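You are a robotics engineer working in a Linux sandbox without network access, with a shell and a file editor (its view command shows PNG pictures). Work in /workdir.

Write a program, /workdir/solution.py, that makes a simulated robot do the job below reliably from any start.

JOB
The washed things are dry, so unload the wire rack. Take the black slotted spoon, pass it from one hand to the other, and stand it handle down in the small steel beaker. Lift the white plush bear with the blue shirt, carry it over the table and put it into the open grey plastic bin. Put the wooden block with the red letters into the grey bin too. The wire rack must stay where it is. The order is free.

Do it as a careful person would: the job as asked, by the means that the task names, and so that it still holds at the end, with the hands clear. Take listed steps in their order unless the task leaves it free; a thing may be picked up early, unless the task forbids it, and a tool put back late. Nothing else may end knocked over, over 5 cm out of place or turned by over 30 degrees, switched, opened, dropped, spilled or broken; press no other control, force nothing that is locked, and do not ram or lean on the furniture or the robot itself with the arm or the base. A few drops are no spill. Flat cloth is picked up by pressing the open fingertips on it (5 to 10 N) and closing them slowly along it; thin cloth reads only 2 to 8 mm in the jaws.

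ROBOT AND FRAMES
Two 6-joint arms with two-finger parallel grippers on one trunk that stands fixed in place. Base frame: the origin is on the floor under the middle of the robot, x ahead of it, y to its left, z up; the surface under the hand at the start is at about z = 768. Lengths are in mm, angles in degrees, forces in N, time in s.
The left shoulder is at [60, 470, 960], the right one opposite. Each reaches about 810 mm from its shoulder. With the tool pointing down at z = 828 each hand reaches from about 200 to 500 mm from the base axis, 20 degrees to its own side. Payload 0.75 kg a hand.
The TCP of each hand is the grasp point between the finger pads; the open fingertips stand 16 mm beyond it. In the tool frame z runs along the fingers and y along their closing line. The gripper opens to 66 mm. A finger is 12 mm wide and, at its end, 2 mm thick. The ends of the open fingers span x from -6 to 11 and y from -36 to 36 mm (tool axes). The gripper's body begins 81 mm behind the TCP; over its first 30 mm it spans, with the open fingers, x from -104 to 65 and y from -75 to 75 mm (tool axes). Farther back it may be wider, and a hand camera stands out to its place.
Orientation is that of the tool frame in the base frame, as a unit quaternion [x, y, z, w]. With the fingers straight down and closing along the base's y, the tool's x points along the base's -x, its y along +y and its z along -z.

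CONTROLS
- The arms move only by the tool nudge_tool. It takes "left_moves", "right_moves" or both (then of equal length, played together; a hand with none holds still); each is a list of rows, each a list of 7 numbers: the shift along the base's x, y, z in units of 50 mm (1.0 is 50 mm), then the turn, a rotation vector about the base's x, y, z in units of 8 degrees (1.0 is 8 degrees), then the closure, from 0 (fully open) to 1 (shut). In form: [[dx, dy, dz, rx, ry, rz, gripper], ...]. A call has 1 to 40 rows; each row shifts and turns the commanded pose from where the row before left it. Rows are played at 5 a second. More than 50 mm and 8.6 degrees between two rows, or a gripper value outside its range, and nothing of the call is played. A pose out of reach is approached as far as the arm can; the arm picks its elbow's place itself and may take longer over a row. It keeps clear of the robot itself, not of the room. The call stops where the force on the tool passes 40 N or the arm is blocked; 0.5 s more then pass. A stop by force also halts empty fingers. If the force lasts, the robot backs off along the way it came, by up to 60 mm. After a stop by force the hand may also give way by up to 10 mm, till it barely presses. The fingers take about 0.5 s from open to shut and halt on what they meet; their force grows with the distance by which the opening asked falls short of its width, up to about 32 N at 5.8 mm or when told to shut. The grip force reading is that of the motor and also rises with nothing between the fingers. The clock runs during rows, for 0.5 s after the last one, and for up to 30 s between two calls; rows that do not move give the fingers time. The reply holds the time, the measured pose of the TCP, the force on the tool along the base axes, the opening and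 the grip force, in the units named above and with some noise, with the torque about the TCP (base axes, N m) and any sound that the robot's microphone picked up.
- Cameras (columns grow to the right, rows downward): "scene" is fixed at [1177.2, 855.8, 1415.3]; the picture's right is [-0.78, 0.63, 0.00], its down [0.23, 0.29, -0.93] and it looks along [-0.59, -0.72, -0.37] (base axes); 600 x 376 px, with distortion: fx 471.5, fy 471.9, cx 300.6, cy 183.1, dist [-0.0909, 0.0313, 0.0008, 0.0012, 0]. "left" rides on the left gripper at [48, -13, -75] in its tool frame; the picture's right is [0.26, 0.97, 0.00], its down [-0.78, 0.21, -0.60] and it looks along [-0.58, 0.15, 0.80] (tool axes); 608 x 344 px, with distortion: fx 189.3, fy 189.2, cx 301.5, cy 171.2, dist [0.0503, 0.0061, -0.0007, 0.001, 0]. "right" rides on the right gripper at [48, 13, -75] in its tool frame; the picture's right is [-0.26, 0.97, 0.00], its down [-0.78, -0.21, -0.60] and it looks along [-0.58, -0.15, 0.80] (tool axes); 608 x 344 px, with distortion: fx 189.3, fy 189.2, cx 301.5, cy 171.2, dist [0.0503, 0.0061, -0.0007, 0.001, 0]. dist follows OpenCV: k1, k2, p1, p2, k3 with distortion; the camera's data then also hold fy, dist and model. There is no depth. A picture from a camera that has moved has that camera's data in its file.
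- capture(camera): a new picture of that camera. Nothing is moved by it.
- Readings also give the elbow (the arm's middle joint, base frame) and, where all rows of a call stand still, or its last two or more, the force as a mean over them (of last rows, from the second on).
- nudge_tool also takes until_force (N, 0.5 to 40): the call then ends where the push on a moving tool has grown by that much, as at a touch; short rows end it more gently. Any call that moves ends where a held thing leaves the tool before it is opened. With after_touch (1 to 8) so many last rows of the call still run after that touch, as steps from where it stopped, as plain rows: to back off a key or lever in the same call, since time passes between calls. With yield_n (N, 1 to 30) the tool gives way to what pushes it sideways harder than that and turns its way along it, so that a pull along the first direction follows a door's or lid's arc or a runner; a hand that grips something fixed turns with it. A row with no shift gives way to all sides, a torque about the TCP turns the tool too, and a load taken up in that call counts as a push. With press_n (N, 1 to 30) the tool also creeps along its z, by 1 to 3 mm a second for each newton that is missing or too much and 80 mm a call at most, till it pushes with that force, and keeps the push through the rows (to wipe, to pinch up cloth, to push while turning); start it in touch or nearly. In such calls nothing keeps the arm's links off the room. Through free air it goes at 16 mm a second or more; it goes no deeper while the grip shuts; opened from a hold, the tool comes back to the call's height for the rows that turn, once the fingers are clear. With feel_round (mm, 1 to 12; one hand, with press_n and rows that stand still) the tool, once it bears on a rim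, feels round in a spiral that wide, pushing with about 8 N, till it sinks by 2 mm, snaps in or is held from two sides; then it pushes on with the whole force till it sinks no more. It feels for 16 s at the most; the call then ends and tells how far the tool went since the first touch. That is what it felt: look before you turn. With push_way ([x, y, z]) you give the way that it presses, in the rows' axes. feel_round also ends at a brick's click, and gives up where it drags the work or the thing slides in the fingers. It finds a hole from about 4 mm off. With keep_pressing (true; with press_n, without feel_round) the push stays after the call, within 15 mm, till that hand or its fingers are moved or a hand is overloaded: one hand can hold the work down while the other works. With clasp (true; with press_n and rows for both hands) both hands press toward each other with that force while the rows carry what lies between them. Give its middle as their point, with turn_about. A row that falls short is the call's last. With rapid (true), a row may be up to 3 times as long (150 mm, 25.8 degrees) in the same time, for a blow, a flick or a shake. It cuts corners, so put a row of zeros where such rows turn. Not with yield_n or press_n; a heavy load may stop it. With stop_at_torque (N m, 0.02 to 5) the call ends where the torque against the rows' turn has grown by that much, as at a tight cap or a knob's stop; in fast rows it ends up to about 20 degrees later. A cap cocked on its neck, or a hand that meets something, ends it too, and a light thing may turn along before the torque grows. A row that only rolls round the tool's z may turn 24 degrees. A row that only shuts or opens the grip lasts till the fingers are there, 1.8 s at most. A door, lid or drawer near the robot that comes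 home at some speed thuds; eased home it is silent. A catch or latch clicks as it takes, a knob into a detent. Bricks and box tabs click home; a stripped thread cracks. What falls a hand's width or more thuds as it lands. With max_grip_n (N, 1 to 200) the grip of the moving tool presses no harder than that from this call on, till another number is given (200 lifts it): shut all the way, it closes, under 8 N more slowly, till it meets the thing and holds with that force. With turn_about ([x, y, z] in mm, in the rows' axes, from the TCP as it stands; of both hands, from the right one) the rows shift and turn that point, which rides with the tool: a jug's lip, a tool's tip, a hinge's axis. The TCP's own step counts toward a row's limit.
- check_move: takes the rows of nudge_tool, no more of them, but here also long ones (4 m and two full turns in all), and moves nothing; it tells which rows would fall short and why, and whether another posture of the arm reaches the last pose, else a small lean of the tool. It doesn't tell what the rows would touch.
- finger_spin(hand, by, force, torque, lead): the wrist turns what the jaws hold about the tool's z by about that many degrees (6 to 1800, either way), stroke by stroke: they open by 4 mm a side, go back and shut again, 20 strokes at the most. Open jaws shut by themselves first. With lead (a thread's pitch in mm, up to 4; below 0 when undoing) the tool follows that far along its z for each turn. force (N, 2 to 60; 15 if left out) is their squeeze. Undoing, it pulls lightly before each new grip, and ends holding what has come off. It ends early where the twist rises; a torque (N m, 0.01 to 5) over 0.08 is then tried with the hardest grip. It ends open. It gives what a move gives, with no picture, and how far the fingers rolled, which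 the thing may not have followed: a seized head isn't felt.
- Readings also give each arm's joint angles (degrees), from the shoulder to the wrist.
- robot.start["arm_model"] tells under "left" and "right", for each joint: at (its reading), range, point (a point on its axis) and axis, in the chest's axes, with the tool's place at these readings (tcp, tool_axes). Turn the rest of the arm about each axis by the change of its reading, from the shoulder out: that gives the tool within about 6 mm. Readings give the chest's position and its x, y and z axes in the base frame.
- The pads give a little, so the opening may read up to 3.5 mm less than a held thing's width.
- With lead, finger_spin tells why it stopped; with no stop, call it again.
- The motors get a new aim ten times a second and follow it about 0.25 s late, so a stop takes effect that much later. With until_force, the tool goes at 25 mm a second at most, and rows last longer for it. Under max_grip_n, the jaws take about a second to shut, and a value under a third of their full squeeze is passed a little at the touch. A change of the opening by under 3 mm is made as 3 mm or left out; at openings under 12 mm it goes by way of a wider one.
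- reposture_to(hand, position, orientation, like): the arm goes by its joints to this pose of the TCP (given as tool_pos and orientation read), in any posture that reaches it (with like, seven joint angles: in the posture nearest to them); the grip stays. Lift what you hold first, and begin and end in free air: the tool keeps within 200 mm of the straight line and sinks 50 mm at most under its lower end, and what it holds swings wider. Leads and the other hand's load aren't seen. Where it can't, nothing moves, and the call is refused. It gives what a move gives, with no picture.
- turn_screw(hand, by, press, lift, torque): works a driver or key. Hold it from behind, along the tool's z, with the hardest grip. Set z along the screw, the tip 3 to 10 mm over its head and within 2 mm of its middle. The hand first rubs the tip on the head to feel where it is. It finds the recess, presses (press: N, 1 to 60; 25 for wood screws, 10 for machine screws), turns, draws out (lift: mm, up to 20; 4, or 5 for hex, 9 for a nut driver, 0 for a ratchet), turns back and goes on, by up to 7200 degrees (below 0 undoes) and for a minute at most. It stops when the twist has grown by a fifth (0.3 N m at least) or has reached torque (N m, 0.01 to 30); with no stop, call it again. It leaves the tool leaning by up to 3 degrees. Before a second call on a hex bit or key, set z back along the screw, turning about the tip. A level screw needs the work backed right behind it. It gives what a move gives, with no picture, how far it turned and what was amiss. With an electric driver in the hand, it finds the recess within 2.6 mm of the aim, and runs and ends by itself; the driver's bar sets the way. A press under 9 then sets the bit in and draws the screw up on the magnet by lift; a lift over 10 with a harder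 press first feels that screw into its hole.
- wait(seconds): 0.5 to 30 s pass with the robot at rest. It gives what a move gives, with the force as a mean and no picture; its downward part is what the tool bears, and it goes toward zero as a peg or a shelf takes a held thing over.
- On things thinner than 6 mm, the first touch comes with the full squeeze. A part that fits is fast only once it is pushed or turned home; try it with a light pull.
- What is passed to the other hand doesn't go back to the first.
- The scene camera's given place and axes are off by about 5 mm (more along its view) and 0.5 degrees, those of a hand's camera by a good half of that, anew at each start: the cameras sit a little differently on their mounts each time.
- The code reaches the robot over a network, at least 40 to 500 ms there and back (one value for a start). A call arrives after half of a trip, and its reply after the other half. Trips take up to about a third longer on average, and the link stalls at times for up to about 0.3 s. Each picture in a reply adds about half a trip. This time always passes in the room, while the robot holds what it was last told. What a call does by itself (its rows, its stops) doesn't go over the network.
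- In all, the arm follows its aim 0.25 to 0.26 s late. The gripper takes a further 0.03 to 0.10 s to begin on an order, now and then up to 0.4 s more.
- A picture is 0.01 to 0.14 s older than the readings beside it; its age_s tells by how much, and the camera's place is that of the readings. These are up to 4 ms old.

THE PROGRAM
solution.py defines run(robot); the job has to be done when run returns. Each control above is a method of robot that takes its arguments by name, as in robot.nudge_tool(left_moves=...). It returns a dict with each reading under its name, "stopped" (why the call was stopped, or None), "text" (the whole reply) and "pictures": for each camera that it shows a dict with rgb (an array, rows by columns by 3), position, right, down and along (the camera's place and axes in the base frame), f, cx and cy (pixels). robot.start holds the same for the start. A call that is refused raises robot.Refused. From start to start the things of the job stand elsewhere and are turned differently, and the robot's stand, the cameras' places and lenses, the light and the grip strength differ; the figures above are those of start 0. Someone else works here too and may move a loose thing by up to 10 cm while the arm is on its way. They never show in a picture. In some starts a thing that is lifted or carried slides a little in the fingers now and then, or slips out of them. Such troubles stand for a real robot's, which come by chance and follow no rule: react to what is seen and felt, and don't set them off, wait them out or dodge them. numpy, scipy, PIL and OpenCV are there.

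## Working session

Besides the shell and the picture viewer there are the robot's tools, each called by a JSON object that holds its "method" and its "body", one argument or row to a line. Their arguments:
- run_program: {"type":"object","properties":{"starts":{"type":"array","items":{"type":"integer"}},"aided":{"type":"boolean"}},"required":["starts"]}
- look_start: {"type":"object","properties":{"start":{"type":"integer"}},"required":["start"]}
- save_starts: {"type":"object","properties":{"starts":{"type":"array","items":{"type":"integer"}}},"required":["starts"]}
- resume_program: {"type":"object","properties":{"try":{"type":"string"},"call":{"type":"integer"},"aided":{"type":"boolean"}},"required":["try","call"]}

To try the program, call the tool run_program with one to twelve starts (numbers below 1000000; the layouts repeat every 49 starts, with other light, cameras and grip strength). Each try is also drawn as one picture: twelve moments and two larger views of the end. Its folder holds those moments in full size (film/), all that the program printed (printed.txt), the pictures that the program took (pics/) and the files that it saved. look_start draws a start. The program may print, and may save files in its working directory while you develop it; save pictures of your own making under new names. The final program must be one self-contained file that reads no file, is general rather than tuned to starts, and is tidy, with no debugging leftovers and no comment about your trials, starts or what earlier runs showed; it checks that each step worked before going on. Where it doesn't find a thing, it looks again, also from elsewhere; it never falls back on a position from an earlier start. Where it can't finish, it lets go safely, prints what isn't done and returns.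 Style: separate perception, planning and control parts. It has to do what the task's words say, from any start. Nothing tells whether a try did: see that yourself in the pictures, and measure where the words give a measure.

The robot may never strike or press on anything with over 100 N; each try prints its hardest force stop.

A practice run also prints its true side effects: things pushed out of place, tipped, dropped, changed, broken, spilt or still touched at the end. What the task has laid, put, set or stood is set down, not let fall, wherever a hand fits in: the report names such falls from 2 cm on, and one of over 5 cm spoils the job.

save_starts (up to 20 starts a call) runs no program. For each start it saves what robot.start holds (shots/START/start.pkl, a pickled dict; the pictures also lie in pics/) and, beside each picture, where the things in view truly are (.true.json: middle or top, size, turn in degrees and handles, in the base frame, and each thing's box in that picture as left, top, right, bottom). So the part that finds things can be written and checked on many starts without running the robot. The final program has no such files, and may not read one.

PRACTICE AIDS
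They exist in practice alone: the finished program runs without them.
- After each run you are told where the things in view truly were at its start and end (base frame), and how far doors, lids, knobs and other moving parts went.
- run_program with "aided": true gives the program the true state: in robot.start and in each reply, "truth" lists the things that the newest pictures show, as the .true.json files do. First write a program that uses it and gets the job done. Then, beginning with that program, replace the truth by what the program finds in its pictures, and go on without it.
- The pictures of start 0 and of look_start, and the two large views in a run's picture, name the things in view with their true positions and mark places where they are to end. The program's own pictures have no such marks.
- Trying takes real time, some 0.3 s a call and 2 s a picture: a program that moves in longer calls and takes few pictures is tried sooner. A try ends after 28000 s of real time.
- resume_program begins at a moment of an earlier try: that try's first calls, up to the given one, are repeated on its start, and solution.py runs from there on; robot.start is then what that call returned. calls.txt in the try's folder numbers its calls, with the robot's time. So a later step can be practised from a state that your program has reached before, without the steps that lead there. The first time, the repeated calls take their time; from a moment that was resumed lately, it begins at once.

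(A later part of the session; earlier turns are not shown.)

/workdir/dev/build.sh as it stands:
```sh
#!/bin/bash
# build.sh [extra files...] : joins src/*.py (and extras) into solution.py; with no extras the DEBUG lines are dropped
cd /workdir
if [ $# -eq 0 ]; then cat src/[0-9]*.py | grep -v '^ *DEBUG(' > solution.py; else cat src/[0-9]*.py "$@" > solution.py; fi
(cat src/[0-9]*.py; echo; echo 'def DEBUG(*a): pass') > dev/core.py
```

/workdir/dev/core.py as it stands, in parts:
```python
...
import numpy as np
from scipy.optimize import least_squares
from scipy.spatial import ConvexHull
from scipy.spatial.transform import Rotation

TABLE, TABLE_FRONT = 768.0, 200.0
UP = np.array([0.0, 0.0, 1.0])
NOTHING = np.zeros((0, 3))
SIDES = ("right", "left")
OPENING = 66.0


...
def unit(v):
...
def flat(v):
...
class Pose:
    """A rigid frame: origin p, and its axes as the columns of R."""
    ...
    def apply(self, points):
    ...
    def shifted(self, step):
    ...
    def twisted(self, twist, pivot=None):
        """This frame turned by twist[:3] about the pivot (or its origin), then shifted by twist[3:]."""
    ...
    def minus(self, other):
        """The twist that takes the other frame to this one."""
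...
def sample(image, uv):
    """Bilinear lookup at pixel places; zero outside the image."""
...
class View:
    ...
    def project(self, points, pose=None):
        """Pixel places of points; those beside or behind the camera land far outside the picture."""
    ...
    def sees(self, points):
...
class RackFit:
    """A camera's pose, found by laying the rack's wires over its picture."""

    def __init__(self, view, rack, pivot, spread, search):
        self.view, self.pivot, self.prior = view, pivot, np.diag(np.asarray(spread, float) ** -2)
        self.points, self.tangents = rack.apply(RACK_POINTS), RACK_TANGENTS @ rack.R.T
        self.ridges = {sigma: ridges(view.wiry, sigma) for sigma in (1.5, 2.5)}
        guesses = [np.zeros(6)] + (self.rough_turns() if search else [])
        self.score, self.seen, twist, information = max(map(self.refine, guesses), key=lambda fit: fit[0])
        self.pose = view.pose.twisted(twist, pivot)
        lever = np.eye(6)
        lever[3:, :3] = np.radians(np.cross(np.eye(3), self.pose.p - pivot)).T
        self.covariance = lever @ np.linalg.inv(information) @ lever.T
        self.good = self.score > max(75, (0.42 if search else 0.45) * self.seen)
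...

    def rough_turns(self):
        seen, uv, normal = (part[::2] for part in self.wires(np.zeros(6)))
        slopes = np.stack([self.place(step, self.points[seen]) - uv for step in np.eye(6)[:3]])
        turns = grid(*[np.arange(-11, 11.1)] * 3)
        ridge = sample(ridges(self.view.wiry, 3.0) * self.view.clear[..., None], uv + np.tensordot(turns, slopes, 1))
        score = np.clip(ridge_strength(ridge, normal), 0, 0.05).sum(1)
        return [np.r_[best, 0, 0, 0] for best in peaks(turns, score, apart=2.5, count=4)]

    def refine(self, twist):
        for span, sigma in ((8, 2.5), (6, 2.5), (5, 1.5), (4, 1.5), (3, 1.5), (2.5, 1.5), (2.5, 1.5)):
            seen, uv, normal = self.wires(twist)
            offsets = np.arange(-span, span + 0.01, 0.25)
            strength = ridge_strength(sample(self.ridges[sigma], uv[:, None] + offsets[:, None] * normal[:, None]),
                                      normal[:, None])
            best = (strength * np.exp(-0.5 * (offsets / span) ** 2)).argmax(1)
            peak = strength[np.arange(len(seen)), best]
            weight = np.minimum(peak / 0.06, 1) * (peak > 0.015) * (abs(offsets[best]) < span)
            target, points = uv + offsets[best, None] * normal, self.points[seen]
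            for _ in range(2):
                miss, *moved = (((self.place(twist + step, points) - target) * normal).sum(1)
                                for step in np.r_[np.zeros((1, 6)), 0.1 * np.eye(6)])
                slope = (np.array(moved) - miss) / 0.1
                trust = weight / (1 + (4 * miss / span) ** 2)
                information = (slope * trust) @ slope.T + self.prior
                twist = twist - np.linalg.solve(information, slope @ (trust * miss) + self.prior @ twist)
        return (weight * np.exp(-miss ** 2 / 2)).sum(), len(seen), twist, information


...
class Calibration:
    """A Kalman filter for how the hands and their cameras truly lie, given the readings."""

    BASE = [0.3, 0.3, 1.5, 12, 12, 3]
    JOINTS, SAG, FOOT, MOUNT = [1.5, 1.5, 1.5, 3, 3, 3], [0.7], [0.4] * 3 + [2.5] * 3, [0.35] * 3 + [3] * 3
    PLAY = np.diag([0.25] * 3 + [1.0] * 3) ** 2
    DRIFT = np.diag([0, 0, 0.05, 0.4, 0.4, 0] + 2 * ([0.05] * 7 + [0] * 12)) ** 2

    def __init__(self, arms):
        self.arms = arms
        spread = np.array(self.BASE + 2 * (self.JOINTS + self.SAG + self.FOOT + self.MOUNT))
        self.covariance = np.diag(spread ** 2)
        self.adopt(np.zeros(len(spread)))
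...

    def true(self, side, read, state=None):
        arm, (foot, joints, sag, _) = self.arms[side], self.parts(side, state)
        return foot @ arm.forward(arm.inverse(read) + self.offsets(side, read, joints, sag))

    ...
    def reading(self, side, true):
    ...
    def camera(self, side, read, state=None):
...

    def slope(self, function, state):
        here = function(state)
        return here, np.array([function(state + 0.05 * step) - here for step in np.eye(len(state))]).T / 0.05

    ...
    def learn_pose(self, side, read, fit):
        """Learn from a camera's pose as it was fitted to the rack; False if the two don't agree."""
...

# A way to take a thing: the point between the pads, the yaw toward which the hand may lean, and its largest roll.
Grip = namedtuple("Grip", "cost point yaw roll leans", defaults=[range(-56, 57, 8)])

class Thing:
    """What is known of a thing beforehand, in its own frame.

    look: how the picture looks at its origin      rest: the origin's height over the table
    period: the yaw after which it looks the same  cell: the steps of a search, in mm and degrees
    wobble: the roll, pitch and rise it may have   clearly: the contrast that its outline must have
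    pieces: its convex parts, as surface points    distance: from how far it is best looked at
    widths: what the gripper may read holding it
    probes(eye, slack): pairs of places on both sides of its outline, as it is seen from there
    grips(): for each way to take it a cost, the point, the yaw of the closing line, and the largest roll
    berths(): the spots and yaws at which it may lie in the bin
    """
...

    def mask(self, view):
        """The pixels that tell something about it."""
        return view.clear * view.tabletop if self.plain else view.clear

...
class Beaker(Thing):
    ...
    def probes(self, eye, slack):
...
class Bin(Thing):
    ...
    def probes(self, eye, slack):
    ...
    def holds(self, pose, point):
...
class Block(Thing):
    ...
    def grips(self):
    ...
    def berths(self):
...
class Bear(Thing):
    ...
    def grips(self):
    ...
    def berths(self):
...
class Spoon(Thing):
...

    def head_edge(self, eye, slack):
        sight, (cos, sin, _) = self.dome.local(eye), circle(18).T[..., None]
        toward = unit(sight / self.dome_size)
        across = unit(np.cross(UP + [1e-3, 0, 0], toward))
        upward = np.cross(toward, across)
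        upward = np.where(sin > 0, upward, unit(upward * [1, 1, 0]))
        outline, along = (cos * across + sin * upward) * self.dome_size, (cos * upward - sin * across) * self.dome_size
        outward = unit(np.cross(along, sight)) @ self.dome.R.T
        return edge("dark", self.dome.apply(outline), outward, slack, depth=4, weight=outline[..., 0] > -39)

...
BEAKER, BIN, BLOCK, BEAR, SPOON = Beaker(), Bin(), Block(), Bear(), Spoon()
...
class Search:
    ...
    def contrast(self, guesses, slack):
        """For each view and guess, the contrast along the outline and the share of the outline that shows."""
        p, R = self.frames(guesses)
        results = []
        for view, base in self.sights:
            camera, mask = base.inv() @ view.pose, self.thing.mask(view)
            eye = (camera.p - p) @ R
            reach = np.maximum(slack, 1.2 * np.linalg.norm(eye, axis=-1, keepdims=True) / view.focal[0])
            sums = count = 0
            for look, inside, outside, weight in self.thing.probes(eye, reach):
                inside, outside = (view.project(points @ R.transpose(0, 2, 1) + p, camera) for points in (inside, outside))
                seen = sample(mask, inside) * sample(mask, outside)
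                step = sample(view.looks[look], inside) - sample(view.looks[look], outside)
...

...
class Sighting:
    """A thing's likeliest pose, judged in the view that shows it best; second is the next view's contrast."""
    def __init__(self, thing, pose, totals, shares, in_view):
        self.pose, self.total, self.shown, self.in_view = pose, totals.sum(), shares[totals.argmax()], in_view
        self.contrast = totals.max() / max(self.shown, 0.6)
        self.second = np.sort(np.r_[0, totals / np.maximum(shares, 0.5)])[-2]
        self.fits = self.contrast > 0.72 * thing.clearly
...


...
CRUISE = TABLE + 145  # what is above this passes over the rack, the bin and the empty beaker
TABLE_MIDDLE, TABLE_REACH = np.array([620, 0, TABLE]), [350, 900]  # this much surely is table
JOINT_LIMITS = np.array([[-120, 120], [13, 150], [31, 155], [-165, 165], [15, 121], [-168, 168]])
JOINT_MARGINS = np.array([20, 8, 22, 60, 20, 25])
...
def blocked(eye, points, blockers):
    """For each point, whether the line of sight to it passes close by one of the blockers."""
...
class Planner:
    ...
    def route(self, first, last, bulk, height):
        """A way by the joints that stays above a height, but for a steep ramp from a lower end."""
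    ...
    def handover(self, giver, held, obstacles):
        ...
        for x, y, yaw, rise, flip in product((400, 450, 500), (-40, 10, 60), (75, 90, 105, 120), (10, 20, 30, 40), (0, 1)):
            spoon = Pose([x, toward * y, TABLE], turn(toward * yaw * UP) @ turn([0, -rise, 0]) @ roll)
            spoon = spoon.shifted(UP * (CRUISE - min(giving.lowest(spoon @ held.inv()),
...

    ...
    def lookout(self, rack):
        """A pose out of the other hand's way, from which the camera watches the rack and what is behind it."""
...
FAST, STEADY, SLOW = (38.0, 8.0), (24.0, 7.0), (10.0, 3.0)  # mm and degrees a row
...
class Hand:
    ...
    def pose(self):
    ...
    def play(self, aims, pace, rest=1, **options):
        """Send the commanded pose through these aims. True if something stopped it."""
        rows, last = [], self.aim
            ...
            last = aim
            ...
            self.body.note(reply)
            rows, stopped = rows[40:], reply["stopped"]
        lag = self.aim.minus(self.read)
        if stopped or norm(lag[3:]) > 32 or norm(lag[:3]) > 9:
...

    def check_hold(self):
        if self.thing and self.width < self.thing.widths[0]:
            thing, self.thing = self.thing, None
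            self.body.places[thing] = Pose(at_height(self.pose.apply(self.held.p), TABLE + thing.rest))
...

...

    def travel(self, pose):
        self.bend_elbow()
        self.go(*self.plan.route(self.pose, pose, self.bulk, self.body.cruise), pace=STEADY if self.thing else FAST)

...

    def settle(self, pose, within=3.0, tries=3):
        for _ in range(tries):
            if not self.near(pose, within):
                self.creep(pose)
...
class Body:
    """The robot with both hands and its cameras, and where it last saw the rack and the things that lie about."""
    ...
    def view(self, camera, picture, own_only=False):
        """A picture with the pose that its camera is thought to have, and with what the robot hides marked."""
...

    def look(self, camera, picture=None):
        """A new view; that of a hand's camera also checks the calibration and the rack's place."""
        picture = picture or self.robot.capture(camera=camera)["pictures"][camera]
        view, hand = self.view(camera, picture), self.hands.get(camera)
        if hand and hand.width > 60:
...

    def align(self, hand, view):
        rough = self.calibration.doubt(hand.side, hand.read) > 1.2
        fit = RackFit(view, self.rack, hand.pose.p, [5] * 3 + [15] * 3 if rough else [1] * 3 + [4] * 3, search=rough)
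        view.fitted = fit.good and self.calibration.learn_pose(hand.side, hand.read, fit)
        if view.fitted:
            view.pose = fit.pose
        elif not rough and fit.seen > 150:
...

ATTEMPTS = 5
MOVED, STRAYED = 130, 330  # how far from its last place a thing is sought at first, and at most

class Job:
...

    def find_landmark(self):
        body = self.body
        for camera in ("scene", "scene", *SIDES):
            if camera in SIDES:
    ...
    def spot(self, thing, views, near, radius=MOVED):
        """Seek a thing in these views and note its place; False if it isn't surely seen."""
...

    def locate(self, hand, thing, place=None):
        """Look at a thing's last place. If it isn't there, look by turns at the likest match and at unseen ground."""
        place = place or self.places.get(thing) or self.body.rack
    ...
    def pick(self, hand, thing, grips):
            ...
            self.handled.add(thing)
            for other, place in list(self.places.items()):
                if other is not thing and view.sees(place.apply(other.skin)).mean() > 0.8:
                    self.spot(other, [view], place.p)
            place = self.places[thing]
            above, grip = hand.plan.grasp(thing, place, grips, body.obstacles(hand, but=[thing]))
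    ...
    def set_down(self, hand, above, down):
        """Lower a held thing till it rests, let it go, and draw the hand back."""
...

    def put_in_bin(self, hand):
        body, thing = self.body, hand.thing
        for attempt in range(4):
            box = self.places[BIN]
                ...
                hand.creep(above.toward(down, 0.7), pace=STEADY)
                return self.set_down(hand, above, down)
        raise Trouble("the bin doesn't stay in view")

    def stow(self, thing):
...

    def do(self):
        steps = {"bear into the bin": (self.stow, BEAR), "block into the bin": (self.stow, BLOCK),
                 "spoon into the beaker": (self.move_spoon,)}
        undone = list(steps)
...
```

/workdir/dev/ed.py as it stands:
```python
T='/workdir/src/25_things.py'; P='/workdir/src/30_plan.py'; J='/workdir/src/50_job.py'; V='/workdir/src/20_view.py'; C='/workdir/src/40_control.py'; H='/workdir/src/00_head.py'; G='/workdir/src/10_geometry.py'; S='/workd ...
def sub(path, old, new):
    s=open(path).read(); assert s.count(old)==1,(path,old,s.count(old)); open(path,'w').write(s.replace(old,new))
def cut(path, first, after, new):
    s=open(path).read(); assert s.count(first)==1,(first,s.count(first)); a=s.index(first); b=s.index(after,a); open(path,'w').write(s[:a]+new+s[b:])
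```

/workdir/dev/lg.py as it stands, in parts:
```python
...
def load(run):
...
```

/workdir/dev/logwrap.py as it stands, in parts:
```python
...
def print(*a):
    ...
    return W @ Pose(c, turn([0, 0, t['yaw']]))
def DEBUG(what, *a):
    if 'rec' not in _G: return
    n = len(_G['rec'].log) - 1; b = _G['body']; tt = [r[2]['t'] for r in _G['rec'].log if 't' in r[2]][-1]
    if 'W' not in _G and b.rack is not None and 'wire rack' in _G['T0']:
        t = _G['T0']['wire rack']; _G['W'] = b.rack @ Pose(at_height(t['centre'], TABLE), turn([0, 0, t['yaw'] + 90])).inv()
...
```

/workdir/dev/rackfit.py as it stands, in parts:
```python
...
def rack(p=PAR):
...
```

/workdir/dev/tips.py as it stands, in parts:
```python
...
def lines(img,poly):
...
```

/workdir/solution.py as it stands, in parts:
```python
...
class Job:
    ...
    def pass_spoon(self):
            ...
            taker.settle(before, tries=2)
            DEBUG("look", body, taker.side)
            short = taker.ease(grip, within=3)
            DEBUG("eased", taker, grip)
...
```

```bash
cd /workdir && head -8 runs/032_start52/printed.txt; cat > /tmp/a.py <<'E'
import sys; sys.path.insert(0,'/workdir/dev')
from st import *
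for run,ns in (('014_start3',range(82,90)),('019_start40',range(63,70))):
    log=pickle.load(open('/workdir/runs/%s/log.pkl'%run,'rb'))[0]
    for n in ns:
        name,kw,r=log[n]
        if 'left_width' not in r: print(n,name,kw); continue
        print(n,name,[(k,len(v) if 'moves' in k else v) for k,v in kw.items()],'%.1f'%r['t'],np.array(r['right_tool_pos']),np.array(r['right_joint angles']),'F',np.array(r['right_wrist_force']), (r['stopped'] or '')[:60], [l for l in r['text'].split('\n') if 'reach' in l], np.array(kw.get('right_moves',[[0]])[0]))
print(r.keys())
E
python /tmp/a.py
```

```text
0 11.0
trial 0
bend
nudge_tool 2.5 [323.1, 63.3, 1015.6] [57.1, 39.7, 0.0, 39.4, 0.1, 114.7, 57.0] [13.0, -20.2, 3.8] None
nudge_tool 7.9 [400.4, 281.9, 1087.9] [10.8, -2.6, 0.0, 95.9, 37.8, 80.4, -78.3] [13.9, -2.8, 5.6] None
[-0.2  2.9 -0.7  0.4  1.9 -0.1]
trial 1
nudge_tool 13.2 [335.3, 44.3, 1013.0] [57.0, 31.7, 0.0, 52.8, 0.3, 95.5, 56.9] [-11.4, 19.5, -8.4] None
82 nudge_tool [('right_moves', 3), ('until_force', 29)] 156.0 [ 504.7 -541.1  802.2] [ -5.9  32.    0.   95.4  -9.   52.3 -64.9] F [-14.   -0.1  17.9]  [] [-0.   0.  -0.1  0.   0.1 -0.   1. ]
83 nudge_tool [('right_moves', 2), ('until_force', 29)] 157.1 [ 505.  -540.5  800.6] [ -5.9  32.3   0.   95.3  -8.9  52.3 -64.9] F [-10.8  -0.6  18.3]  [] [-0.1  0.  -0.1  0.   0.1  0.   1. ]
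84 nudge_tool [('right_moves', 2), ('until_force', 29)] 158.1 [ 505.2 -539.9  797.4] [ -5.9  32.7   0.   95.2  -8.8  52.  -65.2] F [-0.9 -3.3 18.9]  [] [-0.1  0.  -0.1  0.   0.1  0.   1. ]
85 nudge_tool [('right_moves', 3)] 160.0 [ 505.3 -540.   797.6] [ -5.8  32.7   0.   95.2  -8.9  52.1 -65. ] F [ 2.5 -1.8  0.9]  ["right hand out of reach, approached as far as the arm can: row 1 (row 1: the arm can't take that pose from this posture; short by 0.0 mm and 3.0 degrees)"] [0.  0.  0.  0.  0.  0.  0.2]
86 nudge_tool [('right_moves', 8)] 162.2 [ 503.8 -539.2  928.7] [ -5.5  20.4   0.   87.8  -8.1  71.1 -67.5] F [ 1.3  0.  -7.5]  [] [ 0.  -0.   0.5 -0.  -0.  -0.   0.2]
87 nudge_tool [('right_moves', 3)] 163.6 [ 504.9 -539.2  929.6] [ -5.5  20.3   0.   87.7  -8.1  70.9 -67.5] F [10.9  0.  -3.4]  [] [0. 0. 0. 0. 0. 0. 0.]
88 nudge_tool [('right_moves', 3)] 165.0 [ 526.1 -511.8  929.4] [ -0.4  22.3   0.   85.2 -11.8  69.6 -75.1] F [-11.8  -0.5  -0.7]  [] [ 0.2  0.3 -0.2 -0.3 -0.   0.9  0. ]
89 capture {'camera': 'right'}
63 nudge_tool [('right_moves', 2), ('until_force', 20)] 134.6 [ 416.  -462.8  798.6] [   4.8   16.7    0.   124.9  -12.5   31.6 -120.3] F [-10.4  -3.2  14.5]  [] [-0.1  0.  -0.1  0.   0.1  0.1  1. ]
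64 nudge_tool [('right_moves', 2), ('until_force', 20)] 135.7 [ 416.2 -462.3  798.5] [   4.9   16.7    0.   124.8  -12.4   31.7 -120. ] F [-7.7 -4.9 17.4]  [] [-0.   0.  -0.1  0.   0.1 -0.   1. ]
65 nudge_tool [('right_moves', 2), ('until_force', 20)] 136.7 [ 416.  -461.9  798.4] [   4.9   16.8    0.   124.8  -12.4   31.8 -119.9] F [-4.6 -5.8 21.1]  [] [-0.1  0.  -0.1  0.   0.1 -0.   1. ]
66 nudge_tool [('right_moves', 3)] 138.6 [ 415.9 -462.   798.9] [   5.    16.7    0.   124.7  -12.4   32.1 -120. ] F [-6.9 -0.3 -0.1]  ["right hand out of reach, approached as far as the arm can: row 1 (row 1: the arm can't take that pose from this posture; short by 0.0 mm and 4.0 degrees)"] [0.  0.  0.  0.  0.  0.  0.2]
67 nudge_tool [('right_moves', 8)] 140.8 [ 409.3 -462.   929.8] [   5.2   -0.4    0.   116.9   -8.3   57.2 -125.9] F [ -0.2   0.1 -10.2]  [] [ 0.  -0.   0.5 -0.  -0.  -0.   0.2]
68 nudge_tool [('right_moves', 3)] 142.3 [ 409.9 -462.9  930.5] [   5.2   -0.4    0.   116.8   -8.6   57.2 -125.7] F [ 3.5 -0.4 -7.5]  [] [0. 0. 0. 0. 0. 0. 0.]
69 nudge_tool [('right_moves', 3)] 143.8 [ 400.2 -435.2  923.9] [  11.5   -3.     0.   121.9  -12.5   51.9 -124.1] F [15.6  2.5  0.3]  [] [-0.1  0.3 -0.1 -0.2 -0.2  0.5  0. ]
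dict_keys(['stopped', 'text', 't', 'left_tool_pos', 'left_orientation', 'left_wrist_force', 'left_torque', 'left_width', 'left_grip_force', 'left_joint angles', 'left_elbow', 'right_tool_pos', 'right_orientation', 'right_wrist_force', 'right_torque', 'right_width', 'right_grip_force', 'right_joint angles', 'right_elbow', "right joints allow a turn about the tool's z of", 'chest position', 'chest axes', 'truth', 'pictures'])
```

```bash
cd /workdir && cat > /tmp/e.py <<'E'
import sys; sys.path.insert(0,'dev')
from ed import *
sub(C,'''rows[40:], reply["stopped"]
''','''rows[40:], reply["stopped"] or "out of reach" in reply["text"]
''')
sub(C,'''True if something stopped it."""''','''True if it was stopped or fell short."""''')
E
python /tmp/e.py; cat > /tmp/t.py <<'E'


def run(robot):
    import os
    k = int(open('/tmp/k').read()) if os.path.exists('/tmp/k') else 0
    open('/tmp/k', 'w').write(str(k + 1))
    np.set_printoptions(precision=1, suppress=True)
    class R:
        start = robot.start; Refused = robot.Refused
        def __getattr__(s, name):
            def call(**kw):
                r = getattr(robot, name)(**kw)
                print(name, r.get('t'), r.get('left_tool_pos'), r.get('left_joint angles'), r.get('left_wrist_force'), r['stopped'], 'out of reach' in r['text'])
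                return r
            return call
    b = Body(R()); h = b.hands['left']; print(k, h.elbow)
    inward = unit(flat(h.plan.shoulder - h.read.p)); out = h.plan.lookout(np.array([422, -115, 768.]))
    if k == 0: h.play([h.read.shifted(30 * inward)], STEADY)
    if k == 1: h.play(h.plan.route(h.pose, out, h.bulk, CRUISE), FAST)
    print('bend')
    try: h.travel(out)
    except Trouble as e: print(e)
    print(h.pose.minus(out))
def DEBUG(*a): pass
E
rm -f /tmp/k; dev/build.sh /tmp/t.py
```

```text
(no output)
```

{"method": "run_program", "body": {
  "starts": [52],
  "aided": true
}}

```text
start 52: the program ran to its end; ended at 10 s after 3 calls; force stops 0; side effects: none; picture: runs/033_start52/film.png
truly, at the start (base frame, mm): slotted spoon middle [291.0, -96.0, 779.0], turned -84.0 degrees; steel beaker top [407.0, 124.0, 771.0], turned -42.0 degrees; plush toy middle [476.0, -174.0, 802.0]; grey toy bin top [526.0, -456.0, 772.0], turned -115.0 degrees; letter block middle [482.0, -35.0, 785.0], turned -90.0 degrees; steel beaker middle [407.0, 124.0, 818.0], turned -42.0 degrees; wire rack middle [422.0, -115.0, 823.0], turned -91.0 degrees; grey toy bin middle [526.0, -456.0, 805.0], turned -115.0 degrees
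truly, at the end (base frame, mm): slotted spoon middle [291.0, -96.0, 779.0], turned -84.0 degrees; steel beaker top [407.0, 124.0, 771.0], turned -42.0 degrees; plush toy middle [476.0, -174.0, 802.0]; grey toy bin top [526.0, -456.0, 772.0], turned -115.0 degrees; letter block middle [482.0, -35.0, 785.0], turned -90.0 degrees; steel beaker middle [407.0, 124.0, 818.0], turned -42.0 degrees; wire rack middle [422.0, -115.0, 823.0], turned -91.0 degrees; grey toy bin middle [526.0, -456.0, 805.0], turned -115.0 degrees
0 11.0
nudge_tool 1.4 [347.2, 25.2, 1037.9] [57.1, 54.3, 0.0, 5.6, 0.2, 122.5, 57.1] [1.6, -3.1, 4.3] None False
bend
nudge_tool 4.7 [318.1, 70.0, 1028.2] [57.1, 40.1, 0.0, 36.6, 0.2, 119.2, 57.0] [17.1, -26.6, 9.8] None False
nudge_tool 10.1 [402.9, 280.7, 1088.4] [11.0, -2.0, 0.0, 95.1, 37.8, 80.7, -78.1] [14.9, -3.3, 4.2] None False
[-0.2  3.1 -0.8  2.9  0.7  0.4]
```

{"method": "run_program", "body": {
  "starts": [52],
  "aided": true
}}

```text
start 52: the program ran to its end; ended at 12 s after 3 calls; force stops 0; side effects: none; picture: runs/034_start52/film.png
truly, at the start (base frame, mm): slotted spoon middle [291.0, -96.0, 779.0], turned -84.0 degrees; steel beaker top [407.0, 124.0, 771.0], turned -42.0 degrees; plush toy middle [476.0, -174.0, 802.0]; grey toy bin top [526.0, -456.0, 772.0], turned -115.0 degrees; letter block middle [482.0, -35.0, 785.0], turned -90.0 degrees; steel beaker middle [407.0, 124.0, 818.0], turned -42.0 degrees; wire rack middle [422.0, -115.0, 823.0], turned -91.0 degrees; grey toy bin middle [526.0, -456.0, 805.0], turned -115.0 degrees
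truly, at the end (base frame, mm): slotted spoon middle [291.0, -96.0, 779.0], turned -84.0 degrees; steel beaker top [407.0, 124.0, 771.0], turned -42.0 degrees; plush toy middle [476.0, -174.0, 802.0]; grey toy bin top [526.0, -456.0, 772.0], turned -115.0 degrees; letter block middle [482.0, -35.0, 785.0], turned -90.0 degrees; steel beaker middle [407.0, 124.0, 818.0], turned -42.0 degrees; wire rack middle [422.0, -115.0, 823.0], turned -91.0 degrees; grey toy bin middle [526.0, -456.0, 805.0], turned -115.0 degrees
truly, parts that move: latch of network plug A turns from 0 (shut) to 4 (open) degrees: -0 at the start, -0 to -0 on the way, -0 at the end
1 11.0
nudge_tool 5.7 [496.6, 232.1, 1120.5] [15.9, 50.7, 0.0, 1.8, 43.0, 126.6, -44.5] [10.7, -3.1, 7.6] stopped in row 22 (left hand): the arm was blocked; the commanded pose is now the measured one False
bend
nudge_tool 8.2 [454.2, 244.1, 1113.2] [15.9, 33.8, 0.0, 38.2, 40.1, 122.0, -49.5] [28.1, -6.9, 11.8] None False
nudge_tool 11.4 [398.0, 279.2, 1087.4] [11.9, -4.3, 0.0, 97.7, 36.9, 77.7, -78.4] [14.2, -2.8, 4.6] None False
[ 0.3  0.7 -0.2 -2.  -0.8 -0.6]
```

```bash
cd /workdir && cp -r src /tmp/src_before_tidy && awk 'length>120 {print FILENAME":"FNR": "length": "$0}' src/*.py; dev/build.sh; cat > /tmp/un.py <<'E'
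import ast,collections,re
src=open('/workdir/solution.py').read(); t=ast.parse(src)
loads=collections.Counter()
for n in ast.walk(t):
    if isinstance(n,ast.Name) and isinstance(n.ctx,ast.Load): loads[n.id]+=1
    if isinstance(n,ast.Attribute) and isinstance(n.ctx,ast.Load): loads[n.attr]+=1
for n in ast.walk(t):
    if isinstance(n,(ast.FunctionDef,ast.ClassDef)) and not loads[n.name] and not n.name.startswith('__'): print('unused def',n.name)
    if isinstance(n,ast.Attribute) and isinstance(n.ctx,ast.Store) and not loads[n.attr]: print('unused attr',n.attr,n.lineno)
    if isinstance(n,ast.Name) and isinstance(n.ctx,ast.Store) and not loads[n.id] and n.id!='_': print('unused name',n.id,n.lineno)
    if isinstance(n,(ast.Import,ast.ImportFrom)):
        for a in n.names:
            if not loads[a.asname or a.name]: print('unused import',a.name)
    if isinstance(n,ast.FunctionDef):
        l={m.id for m in ast.walk(n) if isinstance(m,ast.Name) and isinstance(m.ctx,ast.Load)}
        s={m.id for m in ast.walk(n) if isinstance(m,ast.Name) and isinstance(m.ctx,ast.Store)}|{a.arg for a in n.args.args}
        u=s-l-{'self','_'}
        if u: print('unused local in',n.name,u)
        if not ast.get_docstring(n) and n.end_lineno-n.lineno>5: print('no doc',n.name,n.end_lineno-n.lineno)
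print(len(src.split('\n')),'lines')
E
python /tmp/un.py
```

```text
src/20_view.py:246: 121:     contrast = sum((sample(capped, uv + shifts + 2 * n) - sample(capped, uv + shifts - 2 * n)).sum(1) for uv, n in edges)
src/25_things.py:221: 121:     """Lays a thing's outline over pictures. A guess is a roll, pitch, yaw and shift that act between base and offset."""
src/25_things.py:240: 123:                 inside, outside = (view.project(points @ R.transpose(0, 2, 1) + p, camera) for points in (inside, outside))
src/25_things.py:265: 125:         return Sighting(self.thing, Pose(p, R), totals, shares, view.sees((base @ Pose(p, R)).apply(self.thing.skin)).mean())
src/25_things.py:280: 121:     """The best match for a thing that rests on the table, at about this roll and pitch, within the radius of a place."""
src/30_plan.py:124: 121:             hidden = 1 - (sample(view.clear, view.project(points, camera)) * ~blocked(camera.p, points, blockers)).mean()
src/30_plan.py:194: 123:         for x, y, yaw, rise, flip in product((400, 450, 500), (-40, 10, 60), (75, 90, 105, 120), (10, 20, 30, 40), (0, 1)):
src/30_plan.py:205: 123:         """The spoon's poses, from the beaker's mouth, with the handle's end beside it, over it, in it and on its floor."""
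src/40_control.py:10: 124:     """One arm and its gripper, moved in true poses. thing is what it holds, held is that thing's pose in the tool frame."""
src/40_control.py:19: 123:         self.read = Pose(reply[self.side + "_tool_pos"], Rotation.from_quat(reply[self.side + "_orientation"]).as_matrix())
src/40_control.py:77: 121:         """A stretched elbow may fold the wrong way and stick. Turning the hand under as it is drawn in prevents that."""
src/40_control.py:95: 123:         return self.play([self.body.calibration.reading(self.side, pose).twisted(lead) for pose in poses], pace, **options)
src/50_job.py:114: 121:         """Look at a thing from close by. Gives its shift from the planned place, or None if the plan no longer holds."""
unused import least_squares
unused def run
no doc __init__ 7
no doc __init__ 10
no doc rough_turns 6
no doc refine 17
unused local in seated {'width'}
unused local in probes {'eye'}
unused local in probes {'slack'}
no doc probes 6
unused local in seated {'width'}
no doc probes 8
no doc head_edge 8
no doc seated 7
unused local in probes {'slack'}
no doc align 10
no doc find_landmark 9
no doc put_in_bin 18
no doc do 11
1693 lines
```

```bash
cd /workdir && cat > /tmp/e.py <<'E'
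import sys; sys.path.insert(0,'dev')
from ed import *
print(T,P,J,V,C,H,G,S)
sub(H,'from scipy.optimize import least_squares\n','')
sub(H,'''TABLE, TABLE_FRONT = 768.0, 200.0
''','''TABLE, TABLE_FRONT = 768.0, 200.0  # the table's height, and the x at which its free top begins
''')
sub(H,'''OPENING = 66.0
''','''OPENING = 66.0  # of an open gripper
''')

# ---- view
sub(V,'''    """A camera's pose, found by laying the rack's wires over its picture."""
''','''    """A camera's pose, found by laying the rack's wires over its picture.

    spread is how far the view's own pose may be off, as a twist about the pivot; search also tries larger turns.
    """
''')
sub(V,'''    def rough_turns(self):
''','''    def rough_turns(self):
        """The few turns of the camera that bring the most wires onto bright lines."""
''')
sub(V,'''    def refine(self, twist):
''','''    def refine(self, twist):
        """Pull the wires onto the nearest lines. Gives score, points in view, twist and its information matrix."""
''')
sub(V,'''    contrast = sum((sample(capped, uv + shifts + 2 * n) - sample(capped, uv + shifts - 2 * n)).sum(1) for uv, n in edges)
''','''    contrast = sum((sample(capped, uv + shifts + 2 * normal) - sample(capped, uv + shifts - 2 * normal)).sum(1)
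                   for uv, normal in edges)
''')
sub(V,'''    BASE = [0.3, 0.3, 1.5, 12, 12, 3]
''','''    # How far the parts of the state may be off at first: the rack's frame, then for each arm the other four.
    BASE = [0.3, 0.3, 1.5, 12, 12, 3]
''')
sub(V,'''    def true(self, side, read, state=None):
''','''    def true(self, side, read, state=None):
        """The pose that a hand truly has where this one is read."""
''')
sub(V,'''    def slope(self, function, state):
''','''    @staticmethod
    def slope(function, state):
''')

# ---- things
cut(T,'''    look: how the picture''','''    def mask(self''','''    pieces: its convex parts, as points on them      rest: the height of its origin over the table
    period: the yaw after which it looks the same    wobble: the roll, pitch and rise that it may have
    stances: the rolls and pitches it can fall into  core: the share of its size that doesn't give
    look: how the picture looks at its origin        clearly: the contrast that its outline must have
    plain: whether it shows only against the wood    cell: the steps of a search, in mm and degrees
    distance, leans: how it is best looked at        opening: how wide the fingers come to it
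    sink: how far below a grip's point the pads go   leeway: how far short of that point they may stay
    widths: what the gripper may read holding it

    probes(eye, slack): pairs of places on both sides of its outline, as it is seen from the eye
    grips(): the ways to take it
    berths(): the spots and yaws at which it may lie in the bin
    """

    wobble, stances, core, plain = (0, 0, 0), [(0, 0)], 1.0, True
    leans, opening, sink, leeway = (-12, 0, 15, 30, 45, 60), OPENING, 0, 18

''')
sub(T,'''# A way to take a thing: the point between the pads, the yaw toward which the hand may lean, and its largest roll.
''','''# A way to take a thing: the point between the pads, the yaw toward which the hand leans, its largest roll, its leans.
''')
sub(T,'''    def head_edge(self, eye, slack):
''','''    def head_edge(self, eye, slack):
        """Probes across the head's outline, which follows its dome on one side and its rim on the other."""
''')
sub(T,'''    """Lays a thing's outline over pictures. A guess is a roll, pitch, yaw and shift that act between base and offset."""
''','''    """Lays a thing's outline over pictures.

    Each sight is a view and a base pose. A guess is a roll, pitch, yaw and shift; with it, the thing's pose is
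    base @ guess @ offset.
    """
''')
sub(T,'''            for look, inside, outside, weight in self.thing.probes(eye, reach):
                inside, outside = (view.project(points @ R.transpose(0, 2, 1) + p, camera) for points in (inside, outside))
''','''            for look, *pair, weight in self.thing.probes(eye, reach):
                inside, outside = (view.project(points @ R.transpose(0, 2, 1) + p, camera) for points in pair)
''')
sub(T,'''        return Sighting(self.thing, Pose(p, R), totals, shares, view.sees((base @ Pose(p, R)).apply(self.thing.skin)).mean())
''','''        in_view = view.sees((base @ Pose(p, R)).apply(self.thing.skin)).mean()
        return Sighting(self.thing, Pose(p, R), totals, shares, in_view)
''')
sub(T,'''        self.pose, self.total, self.shown, self.in_view = pose, totals.sum(), shares[totals.argmax()], in_view
        self.contrast = totals.max() / max(self.shown, 0.6)
''','''        self.pose, self.total = pose, totals.sum()
        DEBUG("note", self, shares[totals.argmax()], in_view)
        self.contrast = totals.max() / max(shares[totals.argmax()], 0.6)
''')
sub(T,'''    """The best match for a thing that rests on the table, at about this roll and pitch, within the radius of a place."""
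''','''    """The best match for a thing that rests on the table near a place, at about this roll and pitch."""
''')

# ---- planning
sub(P,'''            hidden = 1 - (sample(view.clear, view.project(points, camera)) * ~blocked(camera.p, points, blockers)).mean()
''','''            clear = sample(view.clear, view.project(points, camera))
            hidden = 1 - (clear * ~blocked(camera.p, points, blockers)).mean()
''')
cut(P,'''        for x, y, yaw, rise, flip in product(''','''            spoon = Pose([x, toward''','''        places = product((400, 450, 500), (-40, 10, 60))
        for (x, y), yaw, rise, flip in product(places, (75, 90, 105, 120), (10, 20, 30, 40), (0, 1)):
''')
sub(P,'''        """The spoon's poses, from the beaker's mouth, with the handle's end beside it, over it, in it and on its floor."""
''','''        """The spoon's poses, from the beaker's mouth: handle beside it, over it, in it, and on the beaker's floor."""
''')
sub(P,'''JOINT_LIMITS = np''','''# The joint angles, as Kinematics counts them, that plans keep within, and how near to these it gets awkward.
JOINT_LIMITS = np''')

# ---- control
sub(C,'''    """One arm and its gripper, moved in true poses. thing is what it holds, held is that thing's pose in the tool frame."""
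''','''    """One arm and its gripper, moved in true poses.

    aim and read are the commanded and the measured pose, as the robot has them. thing is what the hand holds,
    and held is that thing's pose in the tool frame.
    """
''')
sub(C,'''        self.read = Pose(reply[self.side + "_tool_pos"], Rotation.from_quat(reply[self.side + "_orientation"]).as_matrix())
''','''        axes = Rotation.from_quat(reply[self.side + "_orientation"]).as_matrix()
        self.read = Pose(reply[self.side + "_tool_pos"], axes)
''')
sub(C,'''"""A stretched elbow may fold the wrong way and stick. Turning the hand under as it is drawn in prevents that."""''',
 '''"""A stretched elbow may fold the wrong way and stick, unless the hand turns under as it is drawn in."""''')
sub(C,'''        return self.play([self.body.calibration.reading(self.side, pose).twisted(lead) for pose in poses], pace, **options)
''','''        aims = [self.body.calibration.reading(self.side, pose).twisted(lead) for pose in poses]
        return self.play(aims, pace, **options)
''')
sub(C,'''    def check_hold(self):
''','''    def check_hold(self):
        """Notice when the fingers have shut on nothing; the thing is then expected right below."""
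''')
sub(C,'''    def travel(self, pose):
''','''    def travel(self, pose):
        """Go to a pose, over everything that stands on the table."""
''')
sub(C,'''    def settle(self, pose, within=3.0, tries=3):
''','''    def settle(self, pose, within=3.0, tries=3):
        """Make up for what the soft joints fall short of a pose."""
''')
sub(C,'''    def look(self, camera, picture=None):
''','''    def look(self, camera):
''')
sub(C,'''        picture = picture or self.robot.capture(camera=camera)["pictures"][camera]
''','''        picture = self.robot.capture(camera=camera)["pictures"][camera]
''')
sub(C,'''    def align(self, hand, view):
''','''    def align(self, hand, view):
        """Fit a hand's view to the rack. If the rack isn't where it was, it is sought anew."""
''')
sub(C,'''        view.fitted = fit.good and self.calibration.learn_pose(hand.side, hand.read, fit)
        if view.fitted:
''','''        if fit.good and self.calibration.learn_pose(hand.side, hand.read, fit):
''')

# ---- job
sub(J,'''    def find_landmark(self):
''','''    def find_landmark(self):
        """Find the rack with the scene camera, or else with those of the hands."""
''')
sub(J,'''        """Look at a thing from close by. Gives its shift from the planned place, or None if the plan no longer holds."""
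''','''        """Look at a thing from close by. Gives its shift from the planned place, or None if it needs a new plan."""
''')
sub(J,'''            for other, place in list(self.places.items()):
                if other is not thing and view.sees(place.apply(other.skin)).mean() > 0.8:
                    self.spot(other, [view], place.p)
''','''            self.spot_others(thing, view)
''')
sub(J,'''    def locate(self, hand, thing, place=None):
''','''    def spot_others(self, thing, view):
        """Note anew the places of the other things that a view takes in."""
        for other, place in list(self.places.items()):
            if other is not thing and view.sees(place.apply(other.skin)).mean() > 0.8:
                self.spot(other, [view], place.p)

    def locate(self, hand, thing, place=None):
''')
sub(J,'''    def put_in_bin(self, hand):
''','''    def put_in_bin(self, hand):
        """Carry a held thing over a free spot of the bin, see that the bin is still there, and set it down."""
''')
sub(J,'''                return self.set_down(hand, above, down)
''','''                return self.set_down(hand, above, down)
            self.spot_others(BIN, body.look(self.left.side))
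''')
sub(J,'''    def do(self):
''','''    def do(self):
        """Go through the steps, and tell which of them aren't done."""
''')
sub(J,'''ATTEMPTS = 5
''','''ATTEMPTS = 5  # at each step
''')
E
python /tmp/e.py && python - <<'E'
import sys; sys.path.insert(0,'/workdir/dev')
from ed import *
sub('/workdir/dev/logwrap.py','''def DEBUG(what, *a):
    if 'rec' not in _G: return
''','''def DEBUG(what, *a):
    if what == 'note': a[0].shown, a[0].in_view = a[1:]; return
    if 'rec' not in _G: return
''')
E
dev/build.sh; python /tmp/un.py; awk 'length>120 {print FILENAME":"FNR": "length": "$0}' src/*.py; grep -n "look(" dev/*.py | head
```

```text
/workdir/src/25_things.py /workdir/src/30_plan.py /workdir/src/50_job.py /workdir/src/20_view.py /workdir/src/40_control.py /workdir/src/00_head.py /workdir/src/10_geometry.py /workdir/src/15_shapes.py
unused def run
no doc __init__ 7
no doc __init__ 10
unused local in seated {'width'}
unused local in probes {'eye'}
unused local in probes {'slack'}
no doc probes 6
unused local in seated {'width'}
no doc probes 8
no doc seated 7
unused local in probes {'slack'}
1731 lines
dev/core.py:1290:    def look(self, camera):
dev/core.py:1338:            found = find_rack(body.look(camera), least=0.22)
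dev/core.py:1347:        views = [body.look(camera) for camera in ("scene", *SIDES)]
dev/core.py:1349:        views.append(body.look(self.left.side))
dev/core.py:1377:        return body.look(hand.side)
dev/core.py:1405:            guess = find(thing, [view, self.body.look("scene")], last, STRAYED)
dev/core.py:1435:        seen = follow(thing, [(self.body.look(hand.side), place)], Pose(), [2, 2, 4, 5, 5, 2])
dev/core.py:1550:            if self.stays(BIN, [body.look(camera) for camera in ("scene", *SIDES)], self.left):
dev/core.py:1553:            self.spot_others(BIN, body.look(self.left.side))
dev/core.py:1578:        self.measure_held(giver, [body.look(side) for side in SIDES], [14, 10, 3, 6, 2, 4])
```

```bash
cd /workdir && python - <<'E'
import sys; sys.path.insert(0,'/workdir/dev')
from ed import *
s=open(J).read().replace('            DEBUG("look", body, taker.side)\n','').replace('        DEBUG("look", body, taker.side)\n','')
open(J,'w').write(s)
E
dev/build.sh; grep -n "DEBUG\|open(\|truth" solution.py; python -c "import ast;ast.parse(open('solution.py').read())"; python dev/fake.py "range(3)" | cut -c1-400; cp solution.py /tmp/final_v1.py
```

```text
0 [ 567. -461.] out 0.0 0.0 | look 1.4/40/15@500 | take 0.6/13/16 tip20 [ 2. -0. -3.] | rise 0.1/20/16 | set 0.2/17/16 | look 1.4/40/55@574 | take 1.4/11/27 tip2 [0. 0. 2.] | rise 0.4/23/27 | set 2.1/11/8 | take 1.1/14/9 tip9 [-59.   0.   3.] | rise 3.1/8/9 | take 0.1/40/69 | flip1 [400.  10. 966.] | reach 0.3/40/17 | look 1.2/40/45 | cam-mouth [ -56. -320.  232.] | route gap 40 3.5s
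1 [ 426. -551.] out 0.0 0.0 | look 1.4/40/15@500 | take 0.6/13/16 tip20 [ 2.  0. -3.] | rise 0.1/20/16 | set 0.3/20/8 | look 1.5/40/55@574 | take 0.9/13/14 tip2 [0. 0. 3.] | rise 0.4/20/14 | set 1.5/10/8 | take 1.0/14/9 tip9 [-59.   0.   3.] | rise 3.7/8/9 | take 0.1/40/69 | flip1 [400.  10. 966.] | reach 0.3/40/15 | look 1.1/38/45 | cam-mouth [-163. -282.  232.] | route gap 26 3.9s
2 [ 337. -565.] out 0.0 0.0 | look 1.4/40/15@500 | take 0.6/13/16 tip20 [ 2.  0. -3.] | rise 0.1/20/16 | set 0.4/20/8 | look 2.0/40/55@574 | take 0.9/13/14 tip2 [0. 0. 3.] | rise 0.4/20/14 | set 1.4/10/8 | take 1.0/14/9 tip9 [-59.   0.   3.] | rise 3.7/8/9 | take 0.1/40/69 | flip1 [400.  10. 966.] | reach 0.3/40/18 | look 0.7/40/30 | cam-mouth [ -46. -255.  309.] | route gap 40 3.8s
```

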